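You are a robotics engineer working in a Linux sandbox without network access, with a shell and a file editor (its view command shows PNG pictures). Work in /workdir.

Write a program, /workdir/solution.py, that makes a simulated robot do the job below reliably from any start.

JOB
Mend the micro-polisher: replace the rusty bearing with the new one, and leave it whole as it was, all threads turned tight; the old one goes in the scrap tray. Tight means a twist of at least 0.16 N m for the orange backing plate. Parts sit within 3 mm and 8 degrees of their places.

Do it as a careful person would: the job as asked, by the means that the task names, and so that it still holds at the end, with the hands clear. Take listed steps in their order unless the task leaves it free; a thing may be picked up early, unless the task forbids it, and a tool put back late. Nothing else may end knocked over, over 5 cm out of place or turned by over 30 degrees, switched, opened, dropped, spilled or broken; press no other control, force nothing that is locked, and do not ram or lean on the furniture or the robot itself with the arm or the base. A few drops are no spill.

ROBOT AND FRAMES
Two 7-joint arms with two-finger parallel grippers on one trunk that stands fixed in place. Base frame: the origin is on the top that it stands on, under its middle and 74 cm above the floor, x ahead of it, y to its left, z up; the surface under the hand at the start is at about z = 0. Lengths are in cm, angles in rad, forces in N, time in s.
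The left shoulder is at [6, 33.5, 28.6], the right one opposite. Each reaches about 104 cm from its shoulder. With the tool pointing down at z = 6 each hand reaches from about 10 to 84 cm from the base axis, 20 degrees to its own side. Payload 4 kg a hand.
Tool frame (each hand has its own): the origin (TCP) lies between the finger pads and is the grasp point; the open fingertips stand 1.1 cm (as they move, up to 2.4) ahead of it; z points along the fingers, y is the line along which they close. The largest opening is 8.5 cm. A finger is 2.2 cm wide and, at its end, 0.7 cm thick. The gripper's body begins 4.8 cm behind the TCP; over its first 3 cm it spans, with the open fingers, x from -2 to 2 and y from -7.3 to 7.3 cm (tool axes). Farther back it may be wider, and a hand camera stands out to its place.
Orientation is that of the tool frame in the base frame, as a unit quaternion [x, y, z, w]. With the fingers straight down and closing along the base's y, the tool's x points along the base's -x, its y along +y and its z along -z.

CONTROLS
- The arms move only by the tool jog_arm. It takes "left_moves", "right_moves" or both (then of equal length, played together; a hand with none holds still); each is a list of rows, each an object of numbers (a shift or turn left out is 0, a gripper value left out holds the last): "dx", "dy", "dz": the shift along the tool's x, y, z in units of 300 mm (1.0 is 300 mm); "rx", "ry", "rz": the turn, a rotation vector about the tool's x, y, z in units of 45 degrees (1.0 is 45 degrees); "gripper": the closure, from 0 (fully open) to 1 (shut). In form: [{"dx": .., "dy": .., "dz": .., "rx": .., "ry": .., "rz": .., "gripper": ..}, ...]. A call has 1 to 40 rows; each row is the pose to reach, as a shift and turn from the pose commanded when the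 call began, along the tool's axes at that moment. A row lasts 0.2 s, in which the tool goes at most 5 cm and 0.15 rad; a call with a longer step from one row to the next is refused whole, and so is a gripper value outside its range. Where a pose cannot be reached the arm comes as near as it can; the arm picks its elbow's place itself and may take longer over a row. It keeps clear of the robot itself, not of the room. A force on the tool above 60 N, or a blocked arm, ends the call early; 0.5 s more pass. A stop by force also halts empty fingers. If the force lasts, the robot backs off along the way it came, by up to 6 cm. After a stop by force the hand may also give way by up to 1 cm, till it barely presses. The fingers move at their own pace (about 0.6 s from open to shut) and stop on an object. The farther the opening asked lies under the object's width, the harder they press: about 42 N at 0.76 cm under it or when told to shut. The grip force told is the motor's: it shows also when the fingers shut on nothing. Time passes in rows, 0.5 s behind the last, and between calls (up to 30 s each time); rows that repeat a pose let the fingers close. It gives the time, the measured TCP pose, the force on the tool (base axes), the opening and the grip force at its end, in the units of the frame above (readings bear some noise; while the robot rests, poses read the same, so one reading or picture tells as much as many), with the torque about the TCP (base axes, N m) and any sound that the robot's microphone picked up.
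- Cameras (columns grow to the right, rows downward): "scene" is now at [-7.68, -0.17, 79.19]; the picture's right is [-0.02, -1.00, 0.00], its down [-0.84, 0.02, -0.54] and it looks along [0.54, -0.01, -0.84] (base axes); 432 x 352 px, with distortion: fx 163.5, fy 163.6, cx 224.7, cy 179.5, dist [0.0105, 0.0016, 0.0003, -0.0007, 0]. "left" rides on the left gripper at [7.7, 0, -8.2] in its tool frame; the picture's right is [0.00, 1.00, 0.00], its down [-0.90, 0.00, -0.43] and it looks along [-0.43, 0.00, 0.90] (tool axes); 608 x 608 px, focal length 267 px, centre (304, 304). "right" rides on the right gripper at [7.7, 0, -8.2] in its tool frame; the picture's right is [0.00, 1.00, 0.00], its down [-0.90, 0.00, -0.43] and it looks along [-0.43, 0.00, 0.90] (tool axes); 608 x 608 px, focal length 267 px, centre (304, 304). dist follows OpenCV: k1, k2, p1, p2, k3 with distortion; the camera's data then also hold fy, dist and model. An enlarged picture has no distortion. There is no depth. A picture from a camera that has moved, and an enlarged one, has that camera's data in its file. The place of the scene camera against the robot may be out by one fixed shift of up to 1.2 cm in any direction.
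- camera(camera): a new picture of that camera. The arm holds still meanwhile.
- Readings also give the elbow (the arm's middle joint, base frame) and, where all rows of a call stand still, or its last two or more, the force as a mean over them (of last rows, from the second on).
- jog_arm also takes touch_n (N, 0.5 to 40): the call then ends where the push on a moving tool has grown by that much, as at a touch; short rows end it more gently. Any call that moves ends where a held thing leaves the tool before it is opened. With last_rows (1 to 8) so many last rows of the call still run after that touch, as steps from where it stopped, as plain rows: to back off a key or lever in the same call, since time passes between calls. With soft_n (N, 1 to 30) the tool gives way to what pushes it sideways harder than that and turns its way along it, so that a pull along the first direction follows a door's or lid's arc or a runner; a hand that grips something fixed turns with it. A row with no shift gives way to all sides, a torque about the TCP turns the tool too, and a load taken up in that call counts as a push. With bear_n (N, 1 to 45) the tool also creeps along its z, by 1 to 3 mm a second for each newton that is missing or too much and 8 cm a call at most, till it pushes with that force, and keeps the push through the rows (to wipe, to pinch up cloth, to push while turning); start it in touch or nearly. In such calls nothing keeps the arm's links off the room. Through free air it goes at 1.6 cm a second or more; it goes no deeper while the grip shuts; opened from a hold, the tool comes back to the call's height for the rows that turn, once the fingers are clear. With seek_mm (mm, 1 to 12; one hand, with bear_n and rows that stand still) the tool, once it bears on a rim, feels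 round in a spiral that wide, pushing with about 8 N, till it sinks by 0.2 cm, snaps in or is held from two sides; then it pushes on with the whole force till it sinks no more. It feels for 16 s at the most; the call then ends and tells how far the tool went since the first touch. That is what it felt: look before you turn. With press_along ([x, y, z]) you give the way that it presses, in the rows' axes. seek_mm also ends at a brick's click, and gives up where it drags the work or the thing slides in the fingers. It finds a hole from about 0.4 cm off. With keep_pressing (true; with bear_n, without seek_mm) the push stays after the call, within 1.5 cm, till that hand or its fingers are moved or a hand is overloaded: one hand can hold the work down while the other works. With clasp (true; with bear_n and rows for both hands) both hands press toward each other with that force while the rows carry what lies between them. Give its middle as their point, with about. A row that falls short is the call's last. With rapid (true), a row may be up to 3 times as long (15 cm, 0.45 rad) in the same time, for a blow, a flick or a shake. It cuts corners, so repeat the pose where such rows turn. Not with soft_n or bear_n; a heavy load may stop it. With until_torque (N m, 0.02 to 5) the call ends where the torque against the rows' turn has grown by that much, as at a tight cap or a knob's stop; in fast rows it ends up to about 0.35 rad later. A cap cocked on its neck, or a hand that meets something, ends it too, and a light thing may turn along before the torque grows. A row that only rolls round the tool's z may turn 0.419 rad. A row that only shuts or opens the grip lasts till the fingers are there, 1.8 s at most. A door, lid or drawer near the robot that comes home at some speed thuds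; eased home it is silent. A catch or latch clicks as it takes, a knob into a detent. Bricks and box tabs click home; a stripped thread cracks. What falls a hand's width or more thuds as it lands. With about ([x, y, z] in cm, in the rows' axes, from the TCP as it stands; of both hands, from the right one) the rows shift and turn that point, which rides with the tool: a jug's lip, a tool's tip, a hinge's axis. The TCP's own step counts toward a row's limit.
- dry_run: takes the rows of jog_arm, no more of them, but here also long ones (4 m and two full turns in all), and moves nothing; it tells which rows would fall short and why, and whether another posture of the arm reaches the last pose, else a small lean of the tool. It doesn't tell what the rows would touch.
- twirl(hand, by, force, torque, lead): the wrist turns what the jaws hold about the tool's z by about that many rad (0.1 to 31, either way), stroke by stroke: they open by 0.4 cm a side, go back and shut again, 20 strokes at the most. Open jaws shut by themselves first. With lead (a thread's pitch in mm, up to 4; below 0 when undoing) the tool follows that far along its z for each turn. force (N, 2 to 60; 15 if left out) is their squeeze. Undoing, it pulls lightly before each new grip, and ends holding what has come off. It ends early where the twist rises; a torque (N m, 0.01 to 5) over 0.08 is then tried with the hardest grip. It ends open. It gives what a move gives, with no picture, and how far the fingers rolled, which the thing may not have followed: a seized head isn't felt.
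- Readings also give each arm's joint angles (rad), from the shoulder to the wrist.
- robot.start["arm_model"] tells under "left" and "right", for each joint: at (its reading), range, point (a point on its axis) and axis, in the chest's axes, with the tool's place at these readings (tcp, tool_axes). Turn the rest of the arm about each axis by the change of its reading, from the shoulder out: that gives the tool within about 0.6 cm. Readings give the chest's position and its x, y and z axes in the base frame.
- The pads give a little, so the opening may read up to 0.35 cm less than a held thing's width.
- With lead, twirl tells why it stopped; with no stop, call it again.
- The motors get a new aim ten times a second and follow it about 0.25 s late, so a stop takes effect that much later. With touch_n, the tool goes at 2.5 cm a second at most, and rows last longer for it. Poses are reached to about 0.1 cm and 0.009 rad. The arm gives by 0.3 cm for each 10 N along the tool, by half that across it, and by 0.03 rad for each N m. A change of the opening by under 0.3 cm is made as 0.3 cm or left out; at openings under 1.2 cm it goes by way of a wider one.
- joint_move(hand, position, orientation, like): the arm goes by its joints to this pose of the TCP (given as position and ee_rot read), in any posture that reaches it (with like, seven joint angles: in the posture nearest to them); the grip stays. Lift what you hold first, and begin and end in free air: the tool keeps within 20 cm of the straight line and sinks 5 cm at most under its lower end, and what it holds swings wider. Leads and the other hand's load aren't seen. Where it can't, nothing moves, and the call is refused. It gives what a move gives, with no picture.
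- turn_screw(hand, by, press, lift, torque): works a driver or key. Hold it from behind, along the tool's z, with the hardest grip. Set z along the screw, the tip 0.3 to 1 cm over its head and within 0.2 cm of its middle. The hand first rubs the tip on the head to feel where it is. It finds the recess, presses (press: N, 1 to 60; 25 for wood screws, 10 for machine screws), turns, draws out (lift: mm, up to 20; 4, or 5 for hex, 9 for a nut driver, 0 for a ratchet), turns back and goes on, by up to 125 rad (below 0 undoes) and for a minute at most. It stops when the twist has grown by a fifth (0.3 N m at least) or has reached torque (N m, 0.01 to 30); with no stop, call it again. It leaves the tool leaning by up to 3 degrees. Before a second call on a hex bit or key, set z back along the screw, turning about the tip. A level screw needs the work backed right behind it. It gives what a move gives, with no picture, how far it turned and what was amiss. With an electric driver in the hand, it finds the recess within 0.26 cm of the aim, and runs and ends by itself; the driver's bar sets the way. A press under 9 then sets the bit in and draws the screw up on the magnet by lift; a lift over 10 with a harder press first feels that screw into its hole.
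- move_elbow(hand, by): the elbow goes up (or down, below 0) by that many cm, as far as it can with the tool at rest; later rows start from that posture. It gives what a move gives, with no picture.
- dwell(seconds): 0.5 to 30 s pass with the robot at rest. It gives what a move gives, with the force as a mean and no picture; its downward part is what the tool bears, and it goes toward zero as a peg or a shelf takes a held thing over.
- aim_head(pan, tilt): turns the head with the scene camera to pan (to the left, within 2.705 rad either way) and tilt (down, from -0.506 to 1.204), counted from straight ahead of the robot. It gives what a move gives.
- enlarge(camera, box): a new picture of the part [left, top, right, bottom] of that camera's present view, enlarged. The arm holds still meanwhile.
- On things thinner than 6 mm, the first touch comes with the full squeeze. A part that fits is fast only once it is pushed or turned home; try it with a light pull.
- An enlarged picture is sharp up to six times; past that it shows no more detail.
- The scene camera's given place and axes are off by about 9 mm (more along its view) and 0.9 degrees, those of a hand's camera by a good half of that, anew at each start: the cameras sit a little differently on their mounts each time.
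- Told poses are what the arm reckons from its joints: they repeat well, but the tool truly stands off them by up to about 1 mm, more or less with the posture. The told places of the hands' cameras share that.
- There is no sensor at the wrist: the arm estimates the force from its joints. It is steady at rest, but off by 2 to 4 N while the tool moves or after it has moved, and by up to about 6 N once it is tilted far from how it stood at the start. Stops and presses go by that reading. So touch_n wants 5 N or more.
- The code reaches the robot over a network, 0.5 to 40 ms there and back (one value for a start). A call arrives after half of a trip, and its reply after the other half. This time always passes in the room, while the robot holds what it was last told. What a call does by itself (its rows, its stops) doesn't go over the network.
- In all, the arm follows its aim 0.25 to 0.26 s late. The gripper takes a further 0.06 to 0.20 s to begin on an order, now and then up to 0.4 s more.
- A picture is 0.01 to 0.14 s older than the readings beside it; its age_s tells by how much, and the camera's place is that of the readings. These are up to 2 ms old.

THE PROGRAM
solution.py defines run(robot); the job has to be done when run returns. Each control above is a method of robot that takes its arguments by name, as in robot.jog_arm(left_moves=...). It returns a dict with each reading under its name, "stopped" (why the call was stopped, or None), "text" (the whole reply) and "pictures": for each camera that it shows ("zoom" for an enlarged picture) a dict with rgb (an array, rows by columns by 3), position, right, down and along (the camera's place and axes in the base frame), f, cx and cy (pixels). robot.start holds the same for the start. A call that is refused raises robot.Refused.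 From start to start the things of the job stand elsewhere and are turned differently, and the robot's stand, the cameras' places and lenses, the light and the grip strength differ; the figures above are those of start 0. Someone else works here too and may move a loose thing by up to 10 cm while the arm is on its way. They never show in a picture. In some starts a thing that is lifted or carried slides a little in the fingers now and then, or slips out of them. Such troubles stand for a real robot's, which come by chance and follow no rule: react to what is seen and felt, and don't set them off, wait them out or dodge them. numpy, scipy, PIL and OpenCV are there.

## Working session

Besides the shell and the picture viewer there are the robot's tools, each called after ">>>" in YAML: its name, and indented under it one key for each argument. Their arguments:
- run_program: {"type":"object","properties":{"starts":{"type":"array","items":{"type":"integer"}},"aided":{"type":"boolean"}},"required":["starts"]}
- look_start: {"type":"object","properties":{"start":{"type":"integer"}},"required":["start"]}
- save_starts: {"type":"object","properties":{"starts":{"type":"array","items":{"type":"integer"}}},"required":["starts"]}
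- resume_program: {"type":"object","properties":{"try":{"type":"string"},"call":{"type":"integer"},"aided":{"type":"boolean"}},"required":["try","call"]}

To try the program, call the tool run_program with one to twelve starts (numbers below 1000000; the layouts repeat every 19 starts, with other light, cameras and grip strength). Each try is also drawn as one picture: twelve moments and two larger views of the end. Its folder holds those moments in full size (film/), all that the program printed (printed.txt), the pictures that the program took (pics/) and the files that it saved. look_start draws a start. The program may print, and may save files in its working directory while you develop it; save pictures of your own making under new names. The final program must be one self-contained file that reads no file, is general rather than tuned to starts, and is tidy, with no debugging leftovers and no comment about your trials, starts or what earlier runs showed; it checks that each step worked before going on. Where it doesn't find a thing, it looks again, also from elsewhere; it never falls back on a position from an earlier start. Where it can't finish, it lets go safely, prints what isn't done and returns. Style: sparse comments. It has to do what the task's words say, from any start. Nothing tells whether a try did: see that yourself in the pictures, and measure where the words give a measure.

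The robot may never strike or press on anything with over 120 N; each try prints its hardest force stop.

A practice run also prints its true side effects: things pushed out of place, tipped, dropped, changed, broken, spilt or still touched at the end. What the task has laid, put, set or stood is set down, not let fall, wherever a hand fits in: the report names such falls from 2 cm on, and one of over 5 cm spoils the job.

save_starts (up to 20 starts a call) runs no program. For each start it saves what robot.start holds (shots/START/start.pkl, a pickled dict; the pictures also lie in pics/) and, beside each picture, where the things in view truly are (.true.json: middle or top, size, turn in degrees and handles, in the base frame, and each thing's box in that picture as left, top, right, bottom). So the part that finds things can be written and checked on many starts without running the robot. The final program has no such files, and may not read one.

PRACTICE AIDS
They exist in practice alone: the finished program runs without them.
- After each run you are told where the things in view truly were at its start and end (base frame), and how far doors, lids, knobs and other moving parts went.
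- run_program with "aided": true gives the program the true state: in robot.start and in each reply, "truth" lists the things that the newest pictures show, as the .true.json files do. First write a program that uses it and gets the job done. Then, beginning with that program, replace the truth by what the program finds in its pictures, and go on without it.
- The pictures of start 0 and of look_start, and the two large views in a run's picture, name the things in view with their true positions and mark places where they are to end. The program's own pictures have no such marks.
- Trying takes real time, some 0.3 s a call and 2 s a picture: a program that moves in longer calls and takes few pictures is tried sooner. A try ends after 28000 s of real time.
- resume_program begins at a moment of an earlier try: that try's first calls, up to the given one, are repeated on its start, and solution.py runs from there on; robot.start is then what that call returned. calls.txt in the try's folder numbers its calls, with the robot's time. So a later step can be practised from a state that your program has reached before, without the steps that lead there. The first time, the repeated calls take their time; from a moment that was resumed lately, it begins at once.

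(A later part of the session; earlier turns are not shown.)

View /workdir/runs/038_start75/film.png

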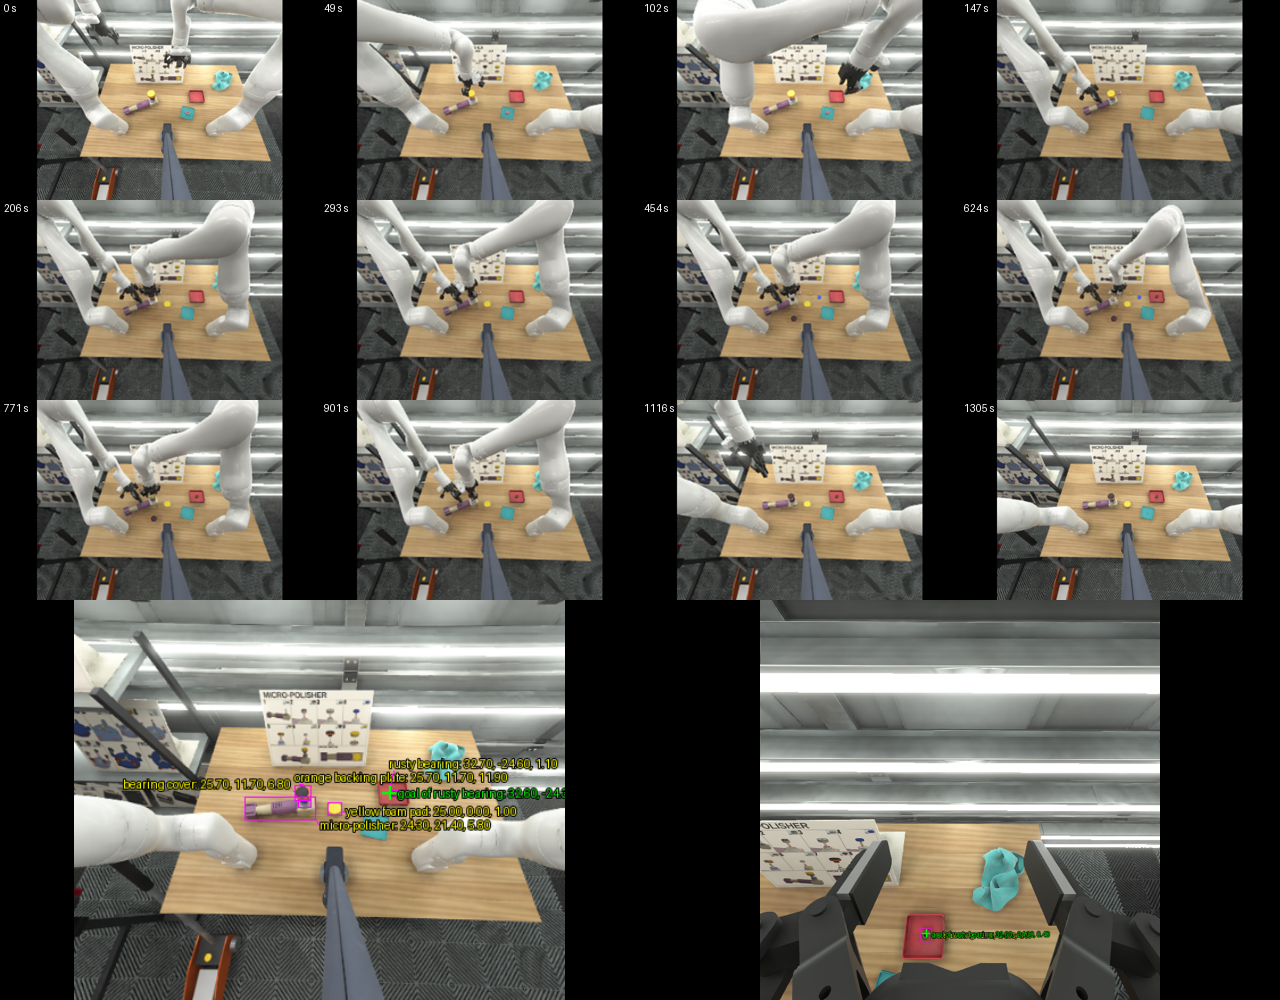

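```bash
cd /workdir && sed -n 590,882p solution.py
```

```text
def gap(some, others):
    return (np.linalg.norm(some[:, None, :3] - others[:, :3], axis=2) - some[:, None, 3] - others[:, 3]).min()


def whole_arm(hand, joints, opening):
    tcp, tool, points = hand.arm.forward(joints)
    return np.r_[hand_spheres(tcp, Rot.from_matrix(tool), opening), link_spheres(*points[1:6:2])]


def wing_offset(part, yaw, heading):
    """From a part's axis to the point midway between the fingers that hold it."""
    across = unit(heading + np.pi / 2)
    return part.winged * np.sign(across @ unit(yaw)) * (WING - part.radius) / 2 * across


class Job:
    def __init__(self, robot):
        self.robot = robot
        self.hands = [Hand(robot, 'left'), Hand(robot, 'right')]
        self.holder, self.worker = self.hands
        self.fitted = [TIP, OLD] + STACK[::-1]
        self.lying, self.retakes = {}, Counter()
        self.table = self.spindle = self.yaw = self.scrap = None
        self.anchor = self.heading = self.tilts = self.holder_arm = None
        self.holding = self.tight = self.scrapped = False
        self.wing_in_hand = 0.0

    # Finding things and room

    def survey(self):
        views = [View(hand.first_picture, hand.camera_error) for hand in self.hands if not hand.calibrated]
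        for hand in self.hands:
            hand.rise(HIGH)
        for count, (x, y) in enumerate(OVERVIEWS):
            for hand in self.hands:
                hand.swing(np.array([x, hand.arm.side * y, HIGH]), upright(-hand.arm.side * 0.3, 0.35))
            views += [hand.look() for hand in self.hands]
            if count:
                table = Table(views)
                found = [table.find(BODY, turns=True), table.find(SCRAP_TRAY), table.find(PARTS_TRAY)]
                if min(score for _, _, score in found) > 0.55:
                    break
        else:
            if min(score for _, _, score in found) < 0.4:
                raise Trouble('the polisher or a tray was not found')
        (self.spindle, self.yaw, _), (self.scrap, _, _), (tray, _, _) = found
        if self.table is None:
            self.table, self.lying[NEW] = table, tray
            table.map_room(self.spindle, self.yaw)
        for hand, view in zip(self.hands, views[-2:]):
            hand.wood = wood_colour(view)
            self.rest(hand)

    def fixtures(self, without=None):
        body = [[*(self.spindle - back * unit(self.yaw)), 3.0, 3.4] for back in np.linspace(0, 20.5, 9)]
        stack = [[*self.spindle, part.top - part.height / 2, part.extent] for part in self.fitted]
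        parts = [[*place, 0.8, part.extent] for part, place in self.lying.items() if part is not without]
        return np.array(body + stack + parts)

    def clearance(self, hand, pos, heading, opening, obstacles):
        """The least gap round a hand and its arm at an upright pose; below 0 also where it cannot reach."""
        arm, wrist = hand.arm, pos + hand.arm.wrist * UP
        span = np.linalg.norm(wrist - arm.shoulder)
        spheres = np.r_[hand_spheres(pos, upright(heading), opening),
                        link_spheres(arm.shoulder, arm.elbow(wrist), wrist)]
        other_base = [[*arm.shoulder[:2] * [1, -1], z, 8.5] for z in (6, 14, 22, 30)]
        reach = np.linalg.norm(pos[:2] - arm.shoulder[:2]) - NEAREST, arm.upper + arm.fore - 1.5 - span
        return min(gap(spheres, np.r_[obstacles, TRUNK, other_base]), self.table.gap(spheres), *reach,
                   10 * (2.6 - abs(wrap(heading - arm.azimuth(pos)))))

    def other_arm(self, hand):
        other = self.hands[hand is self.hands[0]]
        return whole_arm(other, other.joints, other.opening)

    def best_heading(self, hand, pos, opening, obstacles, headings=HEADINGS, liking=None):
        """The heading with the most room, and that room."""
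        liked = hand.heading if liking is None else liking
        gaps = np.array([self.clearance(hand, pos, heading, opening, obstacles) for heading in headings])
        fingers = np.array([[pos[:2] + side * (opening / 2 + 0.5) * unit(heading + np.pi / 2) for side in (-1, 1)]
                            for heading in headings])
        bare = np.minimum(self.table.read(self.table.room, fingers).min(1), 1.5)
        best = np.argmax(np.minimum(gaps, 3.0) + 0.5 * bare - 0.2 * abs(wrap(np.array(headings) - liked)))
        return wrap(headings[best]), gaps[best]

    def parking(self, part, hands, blocked=()):
        """A bare spot near the spindle that the given hands can work at, and its cost."""
        places = GRID[::2, ::2].reshape(-1, 2)
        room = self.table.read(self.table.room, places)
        fixtures = np.r_[self.fixtures(part), np.reshape(blocked, (-1, 4))]
        apart = (np.linalg.norm(places[:, None] - fixtures[:, :2], axis=2) - fixtures[:, 3]).min(1) - part.extent
        span = np.linalg.norm(places - hands[0].arm.shoulder[:2], axis=1)
        costs = (np.linalg.norm(places - self.spindle, axis=1) + 3 * np.maximum(6.5 + part.extent - room, 0)
                 + 4 * np.maximum(5 - apart, 0) + 3 * np.maximum(span - 60, 0) + 1.5 * np.maximum(34 - span, 0))
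        usable = (room > part.extent + 2.0) & (apart > 2.0) & (span > 27) & (span < 70)
        best, least, shunned = None, np.inf, self.holder_arm + [0, 0, 0, 1.5]
        for k in np.argsort(np.where(usable, costs, np.inf))[:usable.sum()]:
            if costs[k] > least:
                break
            gaps = []
            for hand in hands:
                obstacles = np.r_[fixtures, shunned if hand is self.worker else self.other_arm(hand)]
                gaps.append(self.clearance(hand, at(places[k], part.reach), self.liking(hand, places[k]),
                                           part.width + 2.0, obstacles))
            if self.worker in hands and min(gaps) > 0.8:
                gaps += [self.clearance(self.worker, at(on_way, TRAVEL), self.heading, part.width, shunned)
                         for on_way in np.linspace(places[k], self.spindle, 4)[:3]]
            cost = costs[k] + 4 * max(3.0 - min(gaps), 0)
            if min(gaps) > 0.8 and cost < least:
                best, least = places[k], cost
        return best, least

    def liking(self, hand, place):
        return self.heading if hand is self.worker else hand.arm.azimuth(place)

    def hold_pose(self, lean, roll):
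        """Fingertips astride the barrel's top, leaning toward the tail and rolled about the barrel's axis."""
        along = at(unit(self.yaw), 0)
        rolled = Rot.from_rotvec(roll * along)
        rot = rolled * upright(self.yaw + np.pi, -lean)
        axis = at(self.spindle, BARREL_RADIUS) - (12.4 - 9.4 * lean) * along
        touch = axis + rolled.apply(UP) * np.sqrt(BARREL_RADIUS ** 2 - STRADDLE ** 2 / 4)
        return touch - rot.apply([1.1, 0, fingertip(STRADDLE)]), rot

    def plan_hold(self):
        """Choose the holder's pose and the worker's heading; tells how much room they leave."""
        holder, worker, options = self.holder, self.worker, []
        for roll, lean in product((0.0, -0.25, 0.25, -0.5, 0.5), (0.45, 0.3, 0.15)):
            joints, miss = holder.arm.posture(*self.hold_pose(lean, roll))
            spheres = whole_arm(holder, joints, STRADDLE)
            flaw = 30 * miss + 2 * abs(roll) + 3 * max(1.0 - self.table.gap(spheres), 0)
            options.append((flaw, (lean, roll), spheres))
            if flaw < 2 * abs(roll) + 0.5:
                break
        flaw, self.tilts, self.holder_arm = min(options, key=lambda option: option[0])
        pos, links = at(self.spindle, 9.0), self.holder_arm[LINKS:]
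        headings = self.yaw + np.array([-1.57, -1.3, -1.05, 1.05, 1.3, 1.57])
        self.heading, room = self.best_heading(worker, pos, 4.6, links, headings, worker.arm.azimuth(pos))
        room = min(room, self.clearance(worker, at(self.spindle, TRAVEL), self.heading, 4.6, links))
        return 3 * min(room, 3.0) + min(room, 8.0) - flaw

    def room_at(self, hand, part, place, holding=False):
        obstacles = np.r_[self.fixtures(part), self.holder_arm] if holding else self.fixtures(part)
        return self.best_heading(hand, at(place, 3.0), part.width + 2.0, obstacles)[1]

    def runners(self, part, place):
        """The hands for an errand while the polisher is not held: first the worker, unless it lacks the room."""
        return sorted((self.worker, self.holder), key=lambda hand: -min(self.room_at(hand, part, place), 1.0))

    def plan(self, holder, worker):
        """Adopt a division of the work and tell how good it is."""
        self.holder, self.worker = holder, worker
        merit, lying = self.plan_hold(), dict(self.lying)
        relayed = [part for part, place in ((NEW, lying[NEW]), (OLD, self.scrap))
                   if self.room_at(worker, part, place, holding=True) < 1.5]
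        for part in relayed + STACK:
            place, cost = self.parking(part, [worker])
            merit -= 0.05 * min(cost, 150.0)
            if place is not None:
                self.lying[part] = place
        self.lying = lying
        return merit - 2 * len(relayed)

    def share_work(self):
        self.plan(*max([self.hands, self.hands[::-1]], key=lambda pair: self.plan(*pair)))

    # Getting about

    def rest(self, hand):
        """Draw a hand back; what it still holds is first lowered onto whatever lies beneath."""
        if hand.holds():
            hand.feel(at(hand.pos, hand.held.reach - 0.3), 0.5, 7)
            self.lying[hand.held] = hand.pos[:2]
            hand.release(hand.held)
        hand.rise(SWING)
        hand.grip(OPEN)
        hand.swing(np.array([48.0, hand.arm.side * 35.0, 58.0]), upright(0.0, 0.9))

    def room_along(self, hand, stops):
        """The least gap on a way through upright poses, each a position and a heading."""
        other, azimuth, gaps = self.other_arm(hand), hand.arm.azimuth, []
        stops = [np.r_[pos, wrap(heading - azimuth(pos))] for pos, heading in [(hand.pos, hand.heading)] + stops]
        for start, end in zip(stops, stops[1:]):
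            gaps += [self.clearance(hand, pose[:3], azimuth(pose) + pose[3], hand.opening, other)
                     for pose in np.linspace(start, end, 9)[1:]]
        return min(gaps)

    def travel(self, hand, place, heading):
        """Go to an upright pose above a place, by the way that keeps best clear of the other arm."""
        rot = upright(heading)
        goal = hand.arm.within_reach(at(place, TRAVEL), rot)
        hand.rise(TRAVEL)
        far = np.linalg.norm(hand.pos - goal) > 6
        if hand.pos[2] > TRAVEL + 5 or far and not self.holding and self.room_along(hand, [(goal, heading)]) < 1.0:
            hand.rise(SWING)
            hand.swing(at(place, SWING), rot)
        elif far and self.holding:
            enough = min(self.clearance(hand, goal, heading, hand.opening, self.other_arm(hand)), BERTH)
            detours = [[]] + [[(at(self.spindle + ahead * unit(self.yaw), TRAVEL), self.heading)]
                              for ahead in (0, 7, 14)]
            rooms = [min(self.room_along(hand, stops + [(goal, heading)]), enough) - 0.3 * k
                     for k, stops in enumerate(detours)]
            for pos, facing in detours[np.argmax(rooms)]:
                hand.move(pos, upright(facing), within=0.5)
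        hand.move(goal, rot)

    def calibrate(self, hand):
        """Find the camera's mounting error, and the spindle, from several views of the pad; False if that fails."""
        seen = []
        facing = hand.arm.azimuth(self.spindle)
        centre = at(self.spindle, PAD.top)
        self.travel(hand, self.spindle, facing)
        for turn, back, side, height in ((0, 0, 0, 16), (-1.1, 0, 0, 5), (0, 5, 3, 8), (1.1, 0, 0, 5), (0, 0, -2, 5)):
            heading = facing + turn
            pos = centre + at(side * unit(heading + np.pi / 2) - back * unit(heading), height)
            hand.move(hand.arm.within_reach(pos, upright(heading)), upright(heading))
            view = hand.look(centre, 5.0)
            sighting = locate(view, PAD, centre, 2.0, depth=0.8)
            if sighting.score < 0.3:
                break
            seen.append((view, sighting.pos))
        self.rest(hand)
        if len(seen) < 5:
            return False

        def misfit(unknown):
            rows, pad = [], at(unknown[6:], PAD.top)
            for view, pos in seen:
                corrected, distance = View(view.picture, unknown[:6]), np.linalg.norm(pos - view.pos)
                rows += [*(corrected.project(pad) - view.project(pos)) * distance / view.f / 0.04,
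                         (np.linalg.norm(pad - corrected.pos) / distance - 1) / 0.006]
            return np.r_[rows, unknown[:3] / 0.4, unknown[3:6] / 0.008]

        fit = least_squares(misfit, np.r_[np.zeros(6), self.spindle], x_scale=[1, 1, 1, 0.03, 0.03, 0.03, 1, 1])
        if abs(fit.fun[:15]).max() > 4:
            return False
        hand.camera_error, self.spindle, hand.calibrated = fit.x[:6], fit.x[6:], True
        return True

    # Holding the polisher

    def take_hold(self):
        """Set the holder's fingertips on the barrel; False unless the polisher is where it was seen."""
        holder = self.holder
        pos, rot = self.hold_pose(*self.tilts)
        holder.grip(STRADDLE)
        holder.swing(at(pos, SWING), rot)
        holder.move(at(pos, TRAVEL), rot)
        self.holding = True
        if holder.feel(pos + 1.4 * UP, 0.6, 12) and not holder.feel(pos - UP, 0.2, 7):
            if abs(holder.pos[2] - pos[2]) < 0.7 and self.bear_down(LIGHT) and self.find_spindle():
                self.anchor = self.spindle
                return True
        self.let_go()
        return False

    def bear_down(self, force):
        """Have the holder press straight down; False if it is not on the barrel."""
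        holder = self.holder
        level = self.hold_pose(*self.tilts)[0][2]
        holder.push(np.zeros(3), 1)
        for _ in range(6):
            excess = holder.force - force * UP
            if abs(excess).max() < 5 or abs(holder.pos[2] - level) > 0.8:
                break
            holder.push(np.clip(excess * [0.018, 0.018, 0.033], -1.0, 1.0))
        return holder.force[2] > force - 8 and abs(holder.pos[2] - level) < 0.8

    def find_spindle(self):
        self.travel(self.worker, self.spindle, self.heading)
        return self.inspect(self.fitted[-1], settled=True) is not None

    def find_anew(self):
        """Let the polisher go and measure how it lies now."""
        self.let_go()
        self.survey()
        self.plan_hold()
        self.find_spindle()
        self.rest(self.worker)

    def keep_hold(self, force):
        for _ in range(3):
            if (self.holding or self.take_hold()) and self.bear_down(force):
                return
            self.find_anew()
        raise Trouble('the polisher could not be held down')

    def let_go(self):
        self.rest(self.worker)
        if self.holding:
            self.holder.push(4.0 * UP, 8)
            self.holding = False
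```

```bash
cd /workdir && python - <<'E'
from PIL import Image, ImageDraw
import glob
fs=[f'runs/038_start75/pics/{n}_zoom.png' for n in ('146','400','488','543','559','692','695','721','724','741')]
W=Image.new('RGB',(5*300,900))
for i,f in enumerate(fs):
    im=Image.open(f).convert('RGB').resize((300,300),Image.LANCZOS)
    ImageDraw.Draw(im).text((2,2),f.split('/')[-1][:3],fill=(255,0,0))
    W.paste(im,((i%5)*300,(i//5)*300))
fl=sorted(glob.glob('runs/038_start75/film/*'))
print(fl)
for i,k in enumerate((3,4,7,8,9)):
    im=Image.open(fl[k]).convert('RGB'); w,h=im.size
    W.paste(im.crop((int(w*.3),int(h*.35),int(w*.58),int(h*.35+w*.28))).resize((300,300),Image.LANCZOS),(i*300,600))
W.save('tmp/v.png')
E
grep -n "^FIRM\|^LIGHT\|FIRM,\|^STRADDLE\|STRADDLE,\|^STROKE\|STROKE,\|^PUSH\|^PRESS\|^FAST" solution.py; cat tmp/many.sh; cat tmp/lib.py | head -50
```

```text
['runs/038_start75/film/00_0s.png', 'runs/038_start75/film/01_49s.png', 'runs/038_start75/film/02_102s.png', 'runs/038_start75/film/03_147s.png', 'runs/038_start75/film/04_206s.png', 'runs/038_start75/film/05_293s.png', 'runs/038_start75/film/06_454s.png', 'runs/038_start75/film/07_624s.png', 'runs/038_start75/film/08_771s.png', 'runs/038_start75/film/09_901s.png', 'runs/038_start75/film/10_1116s.png', 'runs/038_start75/film/11_1305s.png']
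565:STRADDLE = 2.4                  # the holder's opening on the barrel
566:LIGHT, FIRM = 20.0, 42.0        # how hard it bears down
573:STROKE, PITCH = 2.2, 0.125
574:FAST = (PAD, PLATE, SEAL, OLD, NEW)     # parts that resist coming off
575:PUSH = {NEW: 44, SEAL: 42, PAD: 6}      # force while still in the grip
576:PRESS = {NEW: 44, SEAL: 42, PAD: 30}    # force with the fingertips on top
1162:                    for turn in np.linspace(0, STROKE, 9)) for start in starts]
1181:            hand.turn(STROKE, 0.15, PITCH)
1356:            free = hand.turn(-STROKE, 0.15 if count < 9 else 0.1, PITCH, until_torque=0.45, **options)
#!/bin/bash
# many.sh SEED PM PS layouts...
s=$1; pm=$2; ps=$3; shift 3
printf '%s\n' "$@" | xargs -P2 -I{} sh -c "python tmp/mock.py {} $s $pm $ps 2>&1 | tail -3 | cut -c1-230"
import json, pickle, glob
import numpy as np
from PIL import Image
src = ''.join(open('/workdir/src/%s.py' % n).read() for n in ('a_core', 'b_survey', 'c_parts', 'd_job'))
exec('\n'.join(l for l in src.split('\n') if '#DEV' not in l))
np.set_printoptions(precision=2, suppress=True, linewidth=200)
Sighting.__repr__ = lambda s: '%s yaw %.1f tilt %.1f sc %.2f' % (s.pos, np.degrees(s.yaw), np.degrees(np.linalg.norm(s.tilt)), s.score)
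def pic(run, name):
    d = json.load(open(f'/workdir/runs/{run}/pics/{name}.json'))
    d['rgb'] = np.array(Image.open(f'/workdir/runs/{run}/pics/{name}.png').convert('RGB'))
    return d
def calibrate(run, names, spindle):
    seen = []
    centre = at(spindle, PAD.top)
    for n in names:
        view = View(pic(run, n), np.zeros(6))
        seen.append((view, locate(view, PAD, centre, 2.0, depth=0.8).pos))
    def misfit(unknown):
        rows, pad = [], at(unknown[6:], PAD.top)
        for view, pos in seen:
            corrected, distance = View(view.picture, unknown[:6]), np.linalg.norm(pos - view.pos)
            rows += [*(corrected.project(pad) - view.project(pos)) * distance / view.f / 0.04,
                     (np.linalg.norm(pad - corrected.pos) / distance - 1) / 0.006]
        return np.r_[rows, unknown[:3] / 0.4, unknown[3:6] / 0.008]
    fit = least_squares(misfit, np.r_[np.zeros(6), spindle], x_scale=[1, 1, 1, 0.03, 0.03, 0.03, 1, 1])
    return fit.x, fit.fun
```

View /workdir/tmp/v.png

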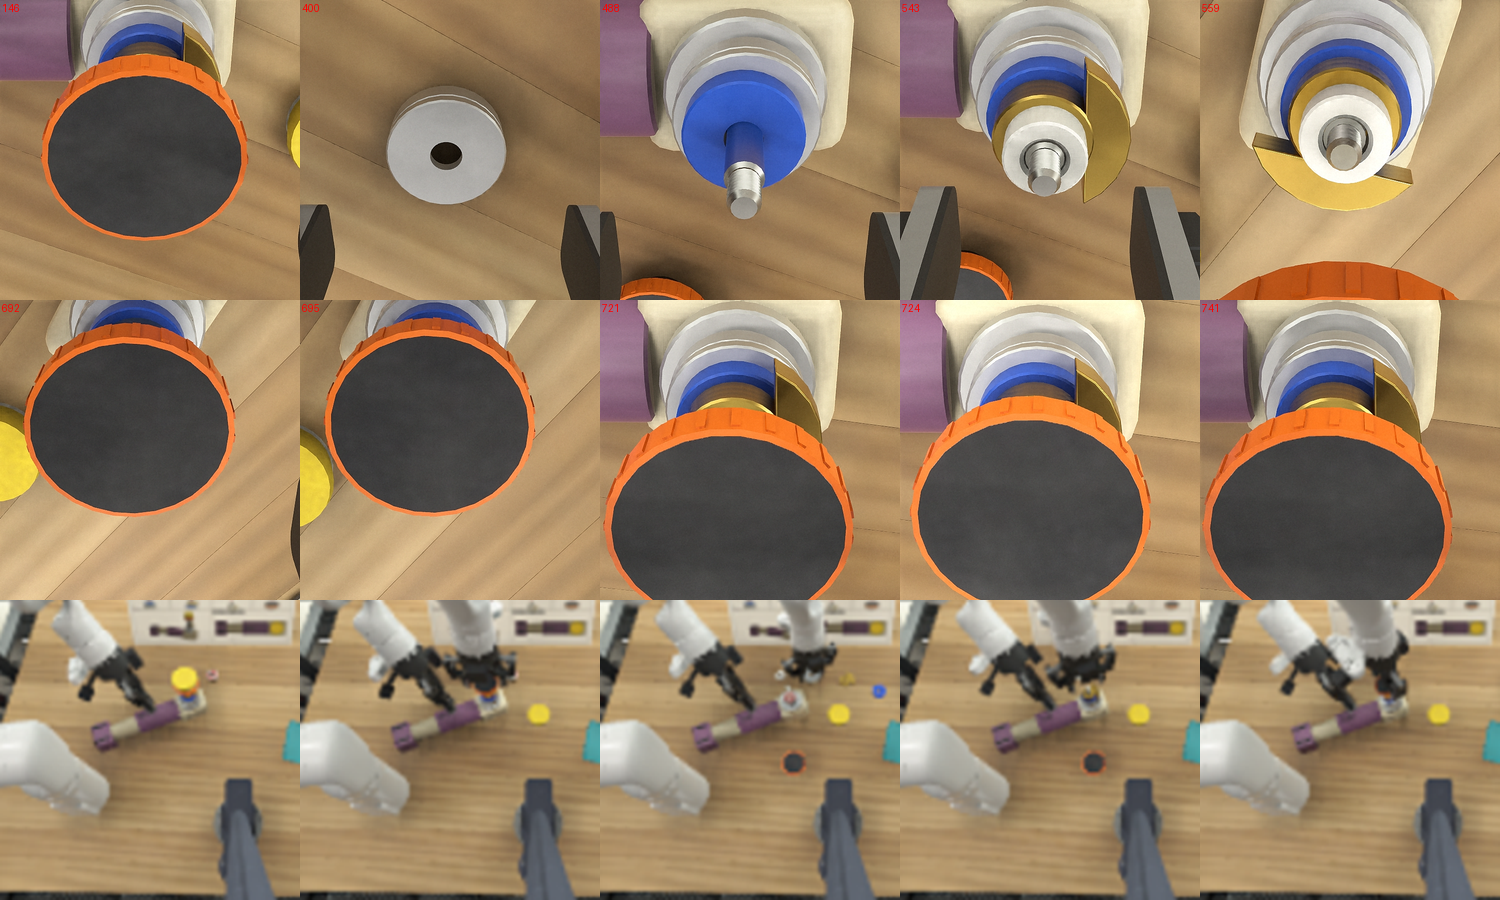

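```bash
cd /workdir && cat tmp/mock.py; grep -n "DEV" src/d_job.py | head -50
```

```text
"""Kinematic mock: python tmp/mock.py LAYOUT SEED [p_move p_slip]"""
import sys,pickle,glob,os,json,time
os.chdir('/workdir'); LAY,SEED=int(sys.argv[1]),int(sys.argv[2]); PM,PS=map(float,(sys.argv[3:5] or (0,0)))
exec(open('solution.py').read())
LOG=open(f'tmp/mock_{LAY}_{SEED}.log','w'); _out=lambda s:LOG.write(s+'\n')
def dev_seen(tag,view,part,seen): log(tag,part.name,seen)
rng=np.random.default_rng(SEED)
PICS,_=pickle.load(open(glob.glob(f'runs/01[56]_start{LAY}/survey.pkl')[0],'rb'))
TB=Table([View(p,np.zeros(6)) for p in PICS]); RealTable=Table
SP,YAW,_=TB.find(BODY,True); SC=TB.find(SCRAP_TRAY)[0]; TR=TB.find(PARTS_TRAY)[0]; SP=SP+rng.normal(0,.2,2)
W={p:dict(pos=at(SP,p.seat),yaw=YAW) for p in STACK+[OLD,TIP]}; W[NEW]=dict(pos=at(TR,.4),yaw=0.)
ST=dict(turns=25.,hits=[])
def on(p): return np.linalg.norm(W[p]['pos'][:2]-SP)<.3
def floor(p,xy):
    if np.linalg.norm(xy-SP)<.3:
        if p is PLATE: return 11.07-.47*ST['turns']/25
        return p.seat
    if np.linalg.norm(xy-SP)<p.radius: return 11.6
    return .4 if min(abs(xy-SC).max(),abs(xy-TR).max())<4.5 else 0.
class Robot:
    class Refused(Exception): pass
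    def __init__(s):
        s.start=pickle.load(open(f'shots/{LAY}/start.pkl','rb')); s.t=0; s.h={}
        for n in('left','right'):
            p=np.array(s.start[n+'_position'],float)
            s.h[n]=dict(aim=p,pos=p.copy(),rot=Rot.from_quat(s.start[n+'_ee_rot']),op=8.5,held=None,F=np.zeros(3),T=0,arm=Arm(s.start,n),j=None)
    def reply(s,stopped=None,**k):
        r=dict(time=s.t,stopped=stopped,text='',**k)
        for n,h in s.h.items():
            if h['j'] is None: h['j'],miss=h['arm'].posture(h['pos'],h['rot']); miss>.6 and ST['hits'].append(('reach',n,h['pos'].round(1),round(miss,1)))
            r.update({n+'_position':h['pos'].copy(),n+'_ee_rot':h['rot'].as_quat(),n+'_joint angles':h['j'],n+'_contact_force':h['F'],n+'_ft_torque':[0,0,h['T']],n+'_opening':h['op'],n+'_grip_force':30. if h['held'] else 0.,n+'_elbow':h['arm'].forward(h['j'])[2][3]})
        return r
    def settle(s,h):
        pos=h['aim'].copy(); low=-9; p=h['held']; d=pos[:2]-SP; u=d@unit(YAW); v=d@unit(YAW+np.pi/2)
        if p:
            xy=pos[:2]+h['off'][:2]
            if on(p) and W[p]['pos'][2]<11.5 and p is not PAD: xy=SP
            low=floor(p,xy)-h['off'][2]
        elif -14<u<-4 and abs(v)<2.5 and pos[2]<10: low=DEV['job'].hold_pose(*DEV['job'].tilts)[0][2]
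        elif np.linalg.norm(d)<2.5:
            tops=[W[q]['pos'][2]+q.height for q in W if on(q) and q is not TIP and q.width>h['op']]
            low=max(tops+[6.05])+fingertip(h['op'])
        h['F']=UP*26*max(low-pos[2],0); pos[2]=max(pos[2],low)
        if p is PLATE and on(p) and ST['turns']>0 and pos[2]>low+.2: h['F']=-UP*26*(pos[2]-low-.2); pos[2]=low+.2
        h['pos']=pos
        if p: W[p]['pos']=at(xy,pos[2]+h['off'][2]); W[p]['yaw']=direction(h['rot'].apply([1,0,0]))+h['dy']
    def drop(s,h,scatter=0):
        p=h['held']; xy=W[p]['pos'][:2]+rng.normal(0,scatter,2); z=floor(p,xy)
        if p in (OLD,NEW) and on(p) and W[p]['pos'][2]<10.5: h['held']=None; return
        if z==11.6: xy=SP+7*unit(YAW+rng.normal()); z=floor(p,xy)
        if W[p]['pos'][2]-z>1 and not scatter: ST['hits'].append(('fall',p.name))
        W[p]['pos']=at(xy,z); h['held']=None
    def jog_arm(s,left_moves=None,right_moves=None,touch_n=None,bear_n=None,until_torque=None,seek_mm=None,**k):
        h=s.h['left' if left_moves else 'right']; rows=left_moves or right_moves; assert 1<=len(rows)<=40
        a,r=h['aim'].copy(),h['rot']; stop=None; h['j']=None; s.t+=.5
        for row in rows:
            s.t+=.2
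            na=a+r.apply([30*row.get(c,0) for c in('dx','dy','dz')]); nr=r*Rot.from_rotvec([np.pi/4*row.get(c,0) for c in('rx','ry','rz')])
            if np.linalg.norm(na-h['aim'])>5 or (h['rot'].inv()*nr).magnitude()>.1501: raise s.Refused('step too long %s'%((h['rot'].inv()*nr).magnitude()))
            turn=wrap(direction(nr.apply([1,0,0]))-direction(h['rot'].apply([1,0,0]))); down=na[2]<h['aim'][2]; h['aim'],h['rot']=na,nr
            if h['held'] is PLATE and on(PLATE) and W[PLATE]['pos'][2]<11.3:
                ST['turns']=max(ST['turns']-turn,0); h['T']=20*max(ST['turns']-25,0)
                if until_torque and h['T']>until_torque: ST['turns']=25; h['T']=0; stop='torque'; break
            if 'gripper' in row:
                o=8.5*(1-row['gripper']); p=h['held']
                if p and o>p.width+.1: s.drop(h); ST['turns']=min(ST['turns'],25); h['T']=0
                elif not p and o<h['op']:
                    z=h['pos'][2]-fingertip(h['op'])
                    for q in sorted(W,key=lambda q:-W[q]['pos'][2]):
                        if q is not TIP and np.linalg.norm(W[q]['pos'][:2]-h['pos'][:2])<1.2 and z<W[q]['pos'][2]+q.height and o<q.width<h['op']:
                            h['held']=q; h['off']=W[q]['pos']-h['pos']; h['dy']=W[q]['yaw']-direction(nr.apply([1,0,0])); h['loc']=nr.inv().apply(h['off']); break
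                h['op']=h['held'].width if h['held'] else o
            if h['held']: h['off']=nr.apply(h['loc'])
            if seek_mm and h['held']: h['aim'][:2]=SP-h['off'][:2]; a[:2]=h['aim'][:2]
            if bear_n: h['aim']=h['aim']-9*UP; s.settle(h); h['aim']=h['pos'].copy()
            s.settle(h)
            if touch_n and abs(h['F'][2])>touch_n:
                for g in s.h.values(): g['aim']=g['pos'].copy(); g['F']=np.zeros(3)
                stop='TOUCH'; break
            if abs(h['F'][2])>60: ST['hits'].append(('force',h['pos'].round(1))); h['aim']=h['pos'].copy(); stop='force'; break
            if h['held'] and W[h['held']]['pos'][2]>3 and not on(h['held']) and rng.random()<PS/10:
                log('MOCK slip',h['held'].name); s.drop(h,3); h['op']=0; stop='the held thing left the tool'; break
            if down and not h['held'] and 5<h['pos'][2]<6.5:
                for q in W:
                    if np.linalg.norm(W[q]['pos'][:2]-h['pos'][:2])<1.2 and W[q]['pos'][2]<1 and rng.random()<PM/3:
                        for _ in range(50):
                            xy=W[q]['pos'][:2]+10*unit(rng.uniform(0,7)); d=xy-SP
                            if TB.read(TB.room,xy[None])[0]>3 and min(np.linalg.norm(xy-[6,33.5]),np.linalg.norm(xy-[6,-33.5]))<70 and not(-27<d@unit(YAW)<7 and abs(d@unit(YAW+np.pi/2))<6): log('MOCK move',q.name); W[q]['pos']=at(xy,floor(q,xy)); break
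        return s.reply(stop)
    def joint_move(s,hand,position,orientation,like):
        h=s.h[hand]; h['aim']=np.array(position); h['rot']=Rot.from_quat(orientation); h['j']=None; s.settle(h); s.t+=3
        return s.reply()
R=Robot()
def look(self,point=None,radius=0):
    DEV['calls']+=1; p=dict(self.first_picture); p['position']=self.pos+self.rot.apply(self.mount[0]); p['right'],p['down'],p['along']=self.rot.apply(self.mount[1]); return View(p,self.camera_error)
Hand.look=look
def locate(view,part,guess,reach,depth=0.,yaw=0.,turn=0.,tilt=0.,pivot=0.,step=.1,favour=None):
    top=W[part]['pos']+part.height*UP; ray=top-view.pos; hit=view.pos+ray*(guess[2]-view.pos[2])/ray[2]
    if abs(hit-guess).max()<reach+.1 and abs(top[2]-guess[2])<depth+.5: return Sighting((top if depth else hit)+at(rng.normal(0,.03,2),0),W[part]['yaw'] if part.winged else yaw,np.zeros(3),.6)
    return Sighting(guess+at(rng.uniform(-reach,reach,2),0),yaw,np.zeros(3),rng.uniform(.1,.32 if reach>5 else .25))
colour_favour=lambda *a:None
def sample(self,image,points,outside=0.):
    return np.array([float(min(abs(q[:2]-SC).max(),abs(q[:2]-TR).max())<5) for q in points[0]]) if image is True or np.ndim(image)==0 else RealSample(self,image,points,outside)
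RealSample=View.sample; View.sample=sample
class MT:
    def find(self,t): return SC,0.,.8
Table=lambda views:TB if len(views)>1 else MT()
TB.map_room(SP,YAW); FOUND={id(t):TB.find(t,t is BODY) for t in(BODY,SCRAP_TRAY,PARTS_TRAY)}; TB.find=lambda t,turns=False:FOUND[id(t)]
colour_masks=lambda v,w:dict(teal=1,red=0)
run(R)
ok=all(np.linalg.norm(W[p]['pos']-at(SP,p.seat))<.3 for p in STACK+[NEW]) and abs(W[OLD]['pos'][:2]-SC).max()<4 and abs(wrap(W[WEIGHT]['yaw']-YAW))<.1
LOG.close(); L=open(LOG.name).read()
print(LAY,SEED,'OK' if ok else 'FAIL','t %.0f calls %d'%(R.t,DEV['calls']),'moves',L.count('MOCK move'),'slips',L.count('MOCK slip'),ST['hits'][:4])
71:                log('survey', *found)  #DEV
170:        log('plan', holder.name, 'holds', self.tilts, 'flaw %.2f room %.1f' % (flaw, room), 'heading', self.heading)  #DEV
192:        log('plan merit', merit, [part.name for part in relayed])  #DEV
193:        self.trial = dict(self.lying)  #DEV
236:            log('route', enough, np.array(rooms))  #DEV
253:            log('cal', sighting, true('pad'))  #DEV
270:        log('calibrated', hand.name, fit.x[:3], fit.x[3:6] * 57.3, fit.x[6:], fit.fun)  #DEV
367:                dev_seen('search', view, part, seen)  #DEV
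380:        dev_seen('sight', view, part, seen)  #DEV
488:            log('scrap', side, place, score, true('scrap'))  #DEV
524:                log('take', part.name, self.lying[part])  #DEV
543:                log('fetch failed', trouble)  #DEV
565:        log('mark', mark.name, *fits)  #DEV
590:            dev_seen('inspect', view, part, seen)  #DEV
606:            log('askew', part.name, seen, middle)  #DEV
735:        dev_seen('held', view, part, seen)  #DEV
736:        log('shift', seen.pos - top)  #DEV
747:        log('rests at', hand.pos[2] - over[2])  #DEV
751:                log('sought', options, hand.pos - over)  #DEV
758:        log('pressed to', hand.pos[2] - over[2])  #DEV
789:        log('touches', hand.pos[2] - fingertip(opening))  #DEV
793:            log('pressed', hand.pos[2] - fingertip(opening))  #DEV
886:            log('===', name)  #DEV
889:            log('TROUBLE', traceback.format_exc())  #DEV
```

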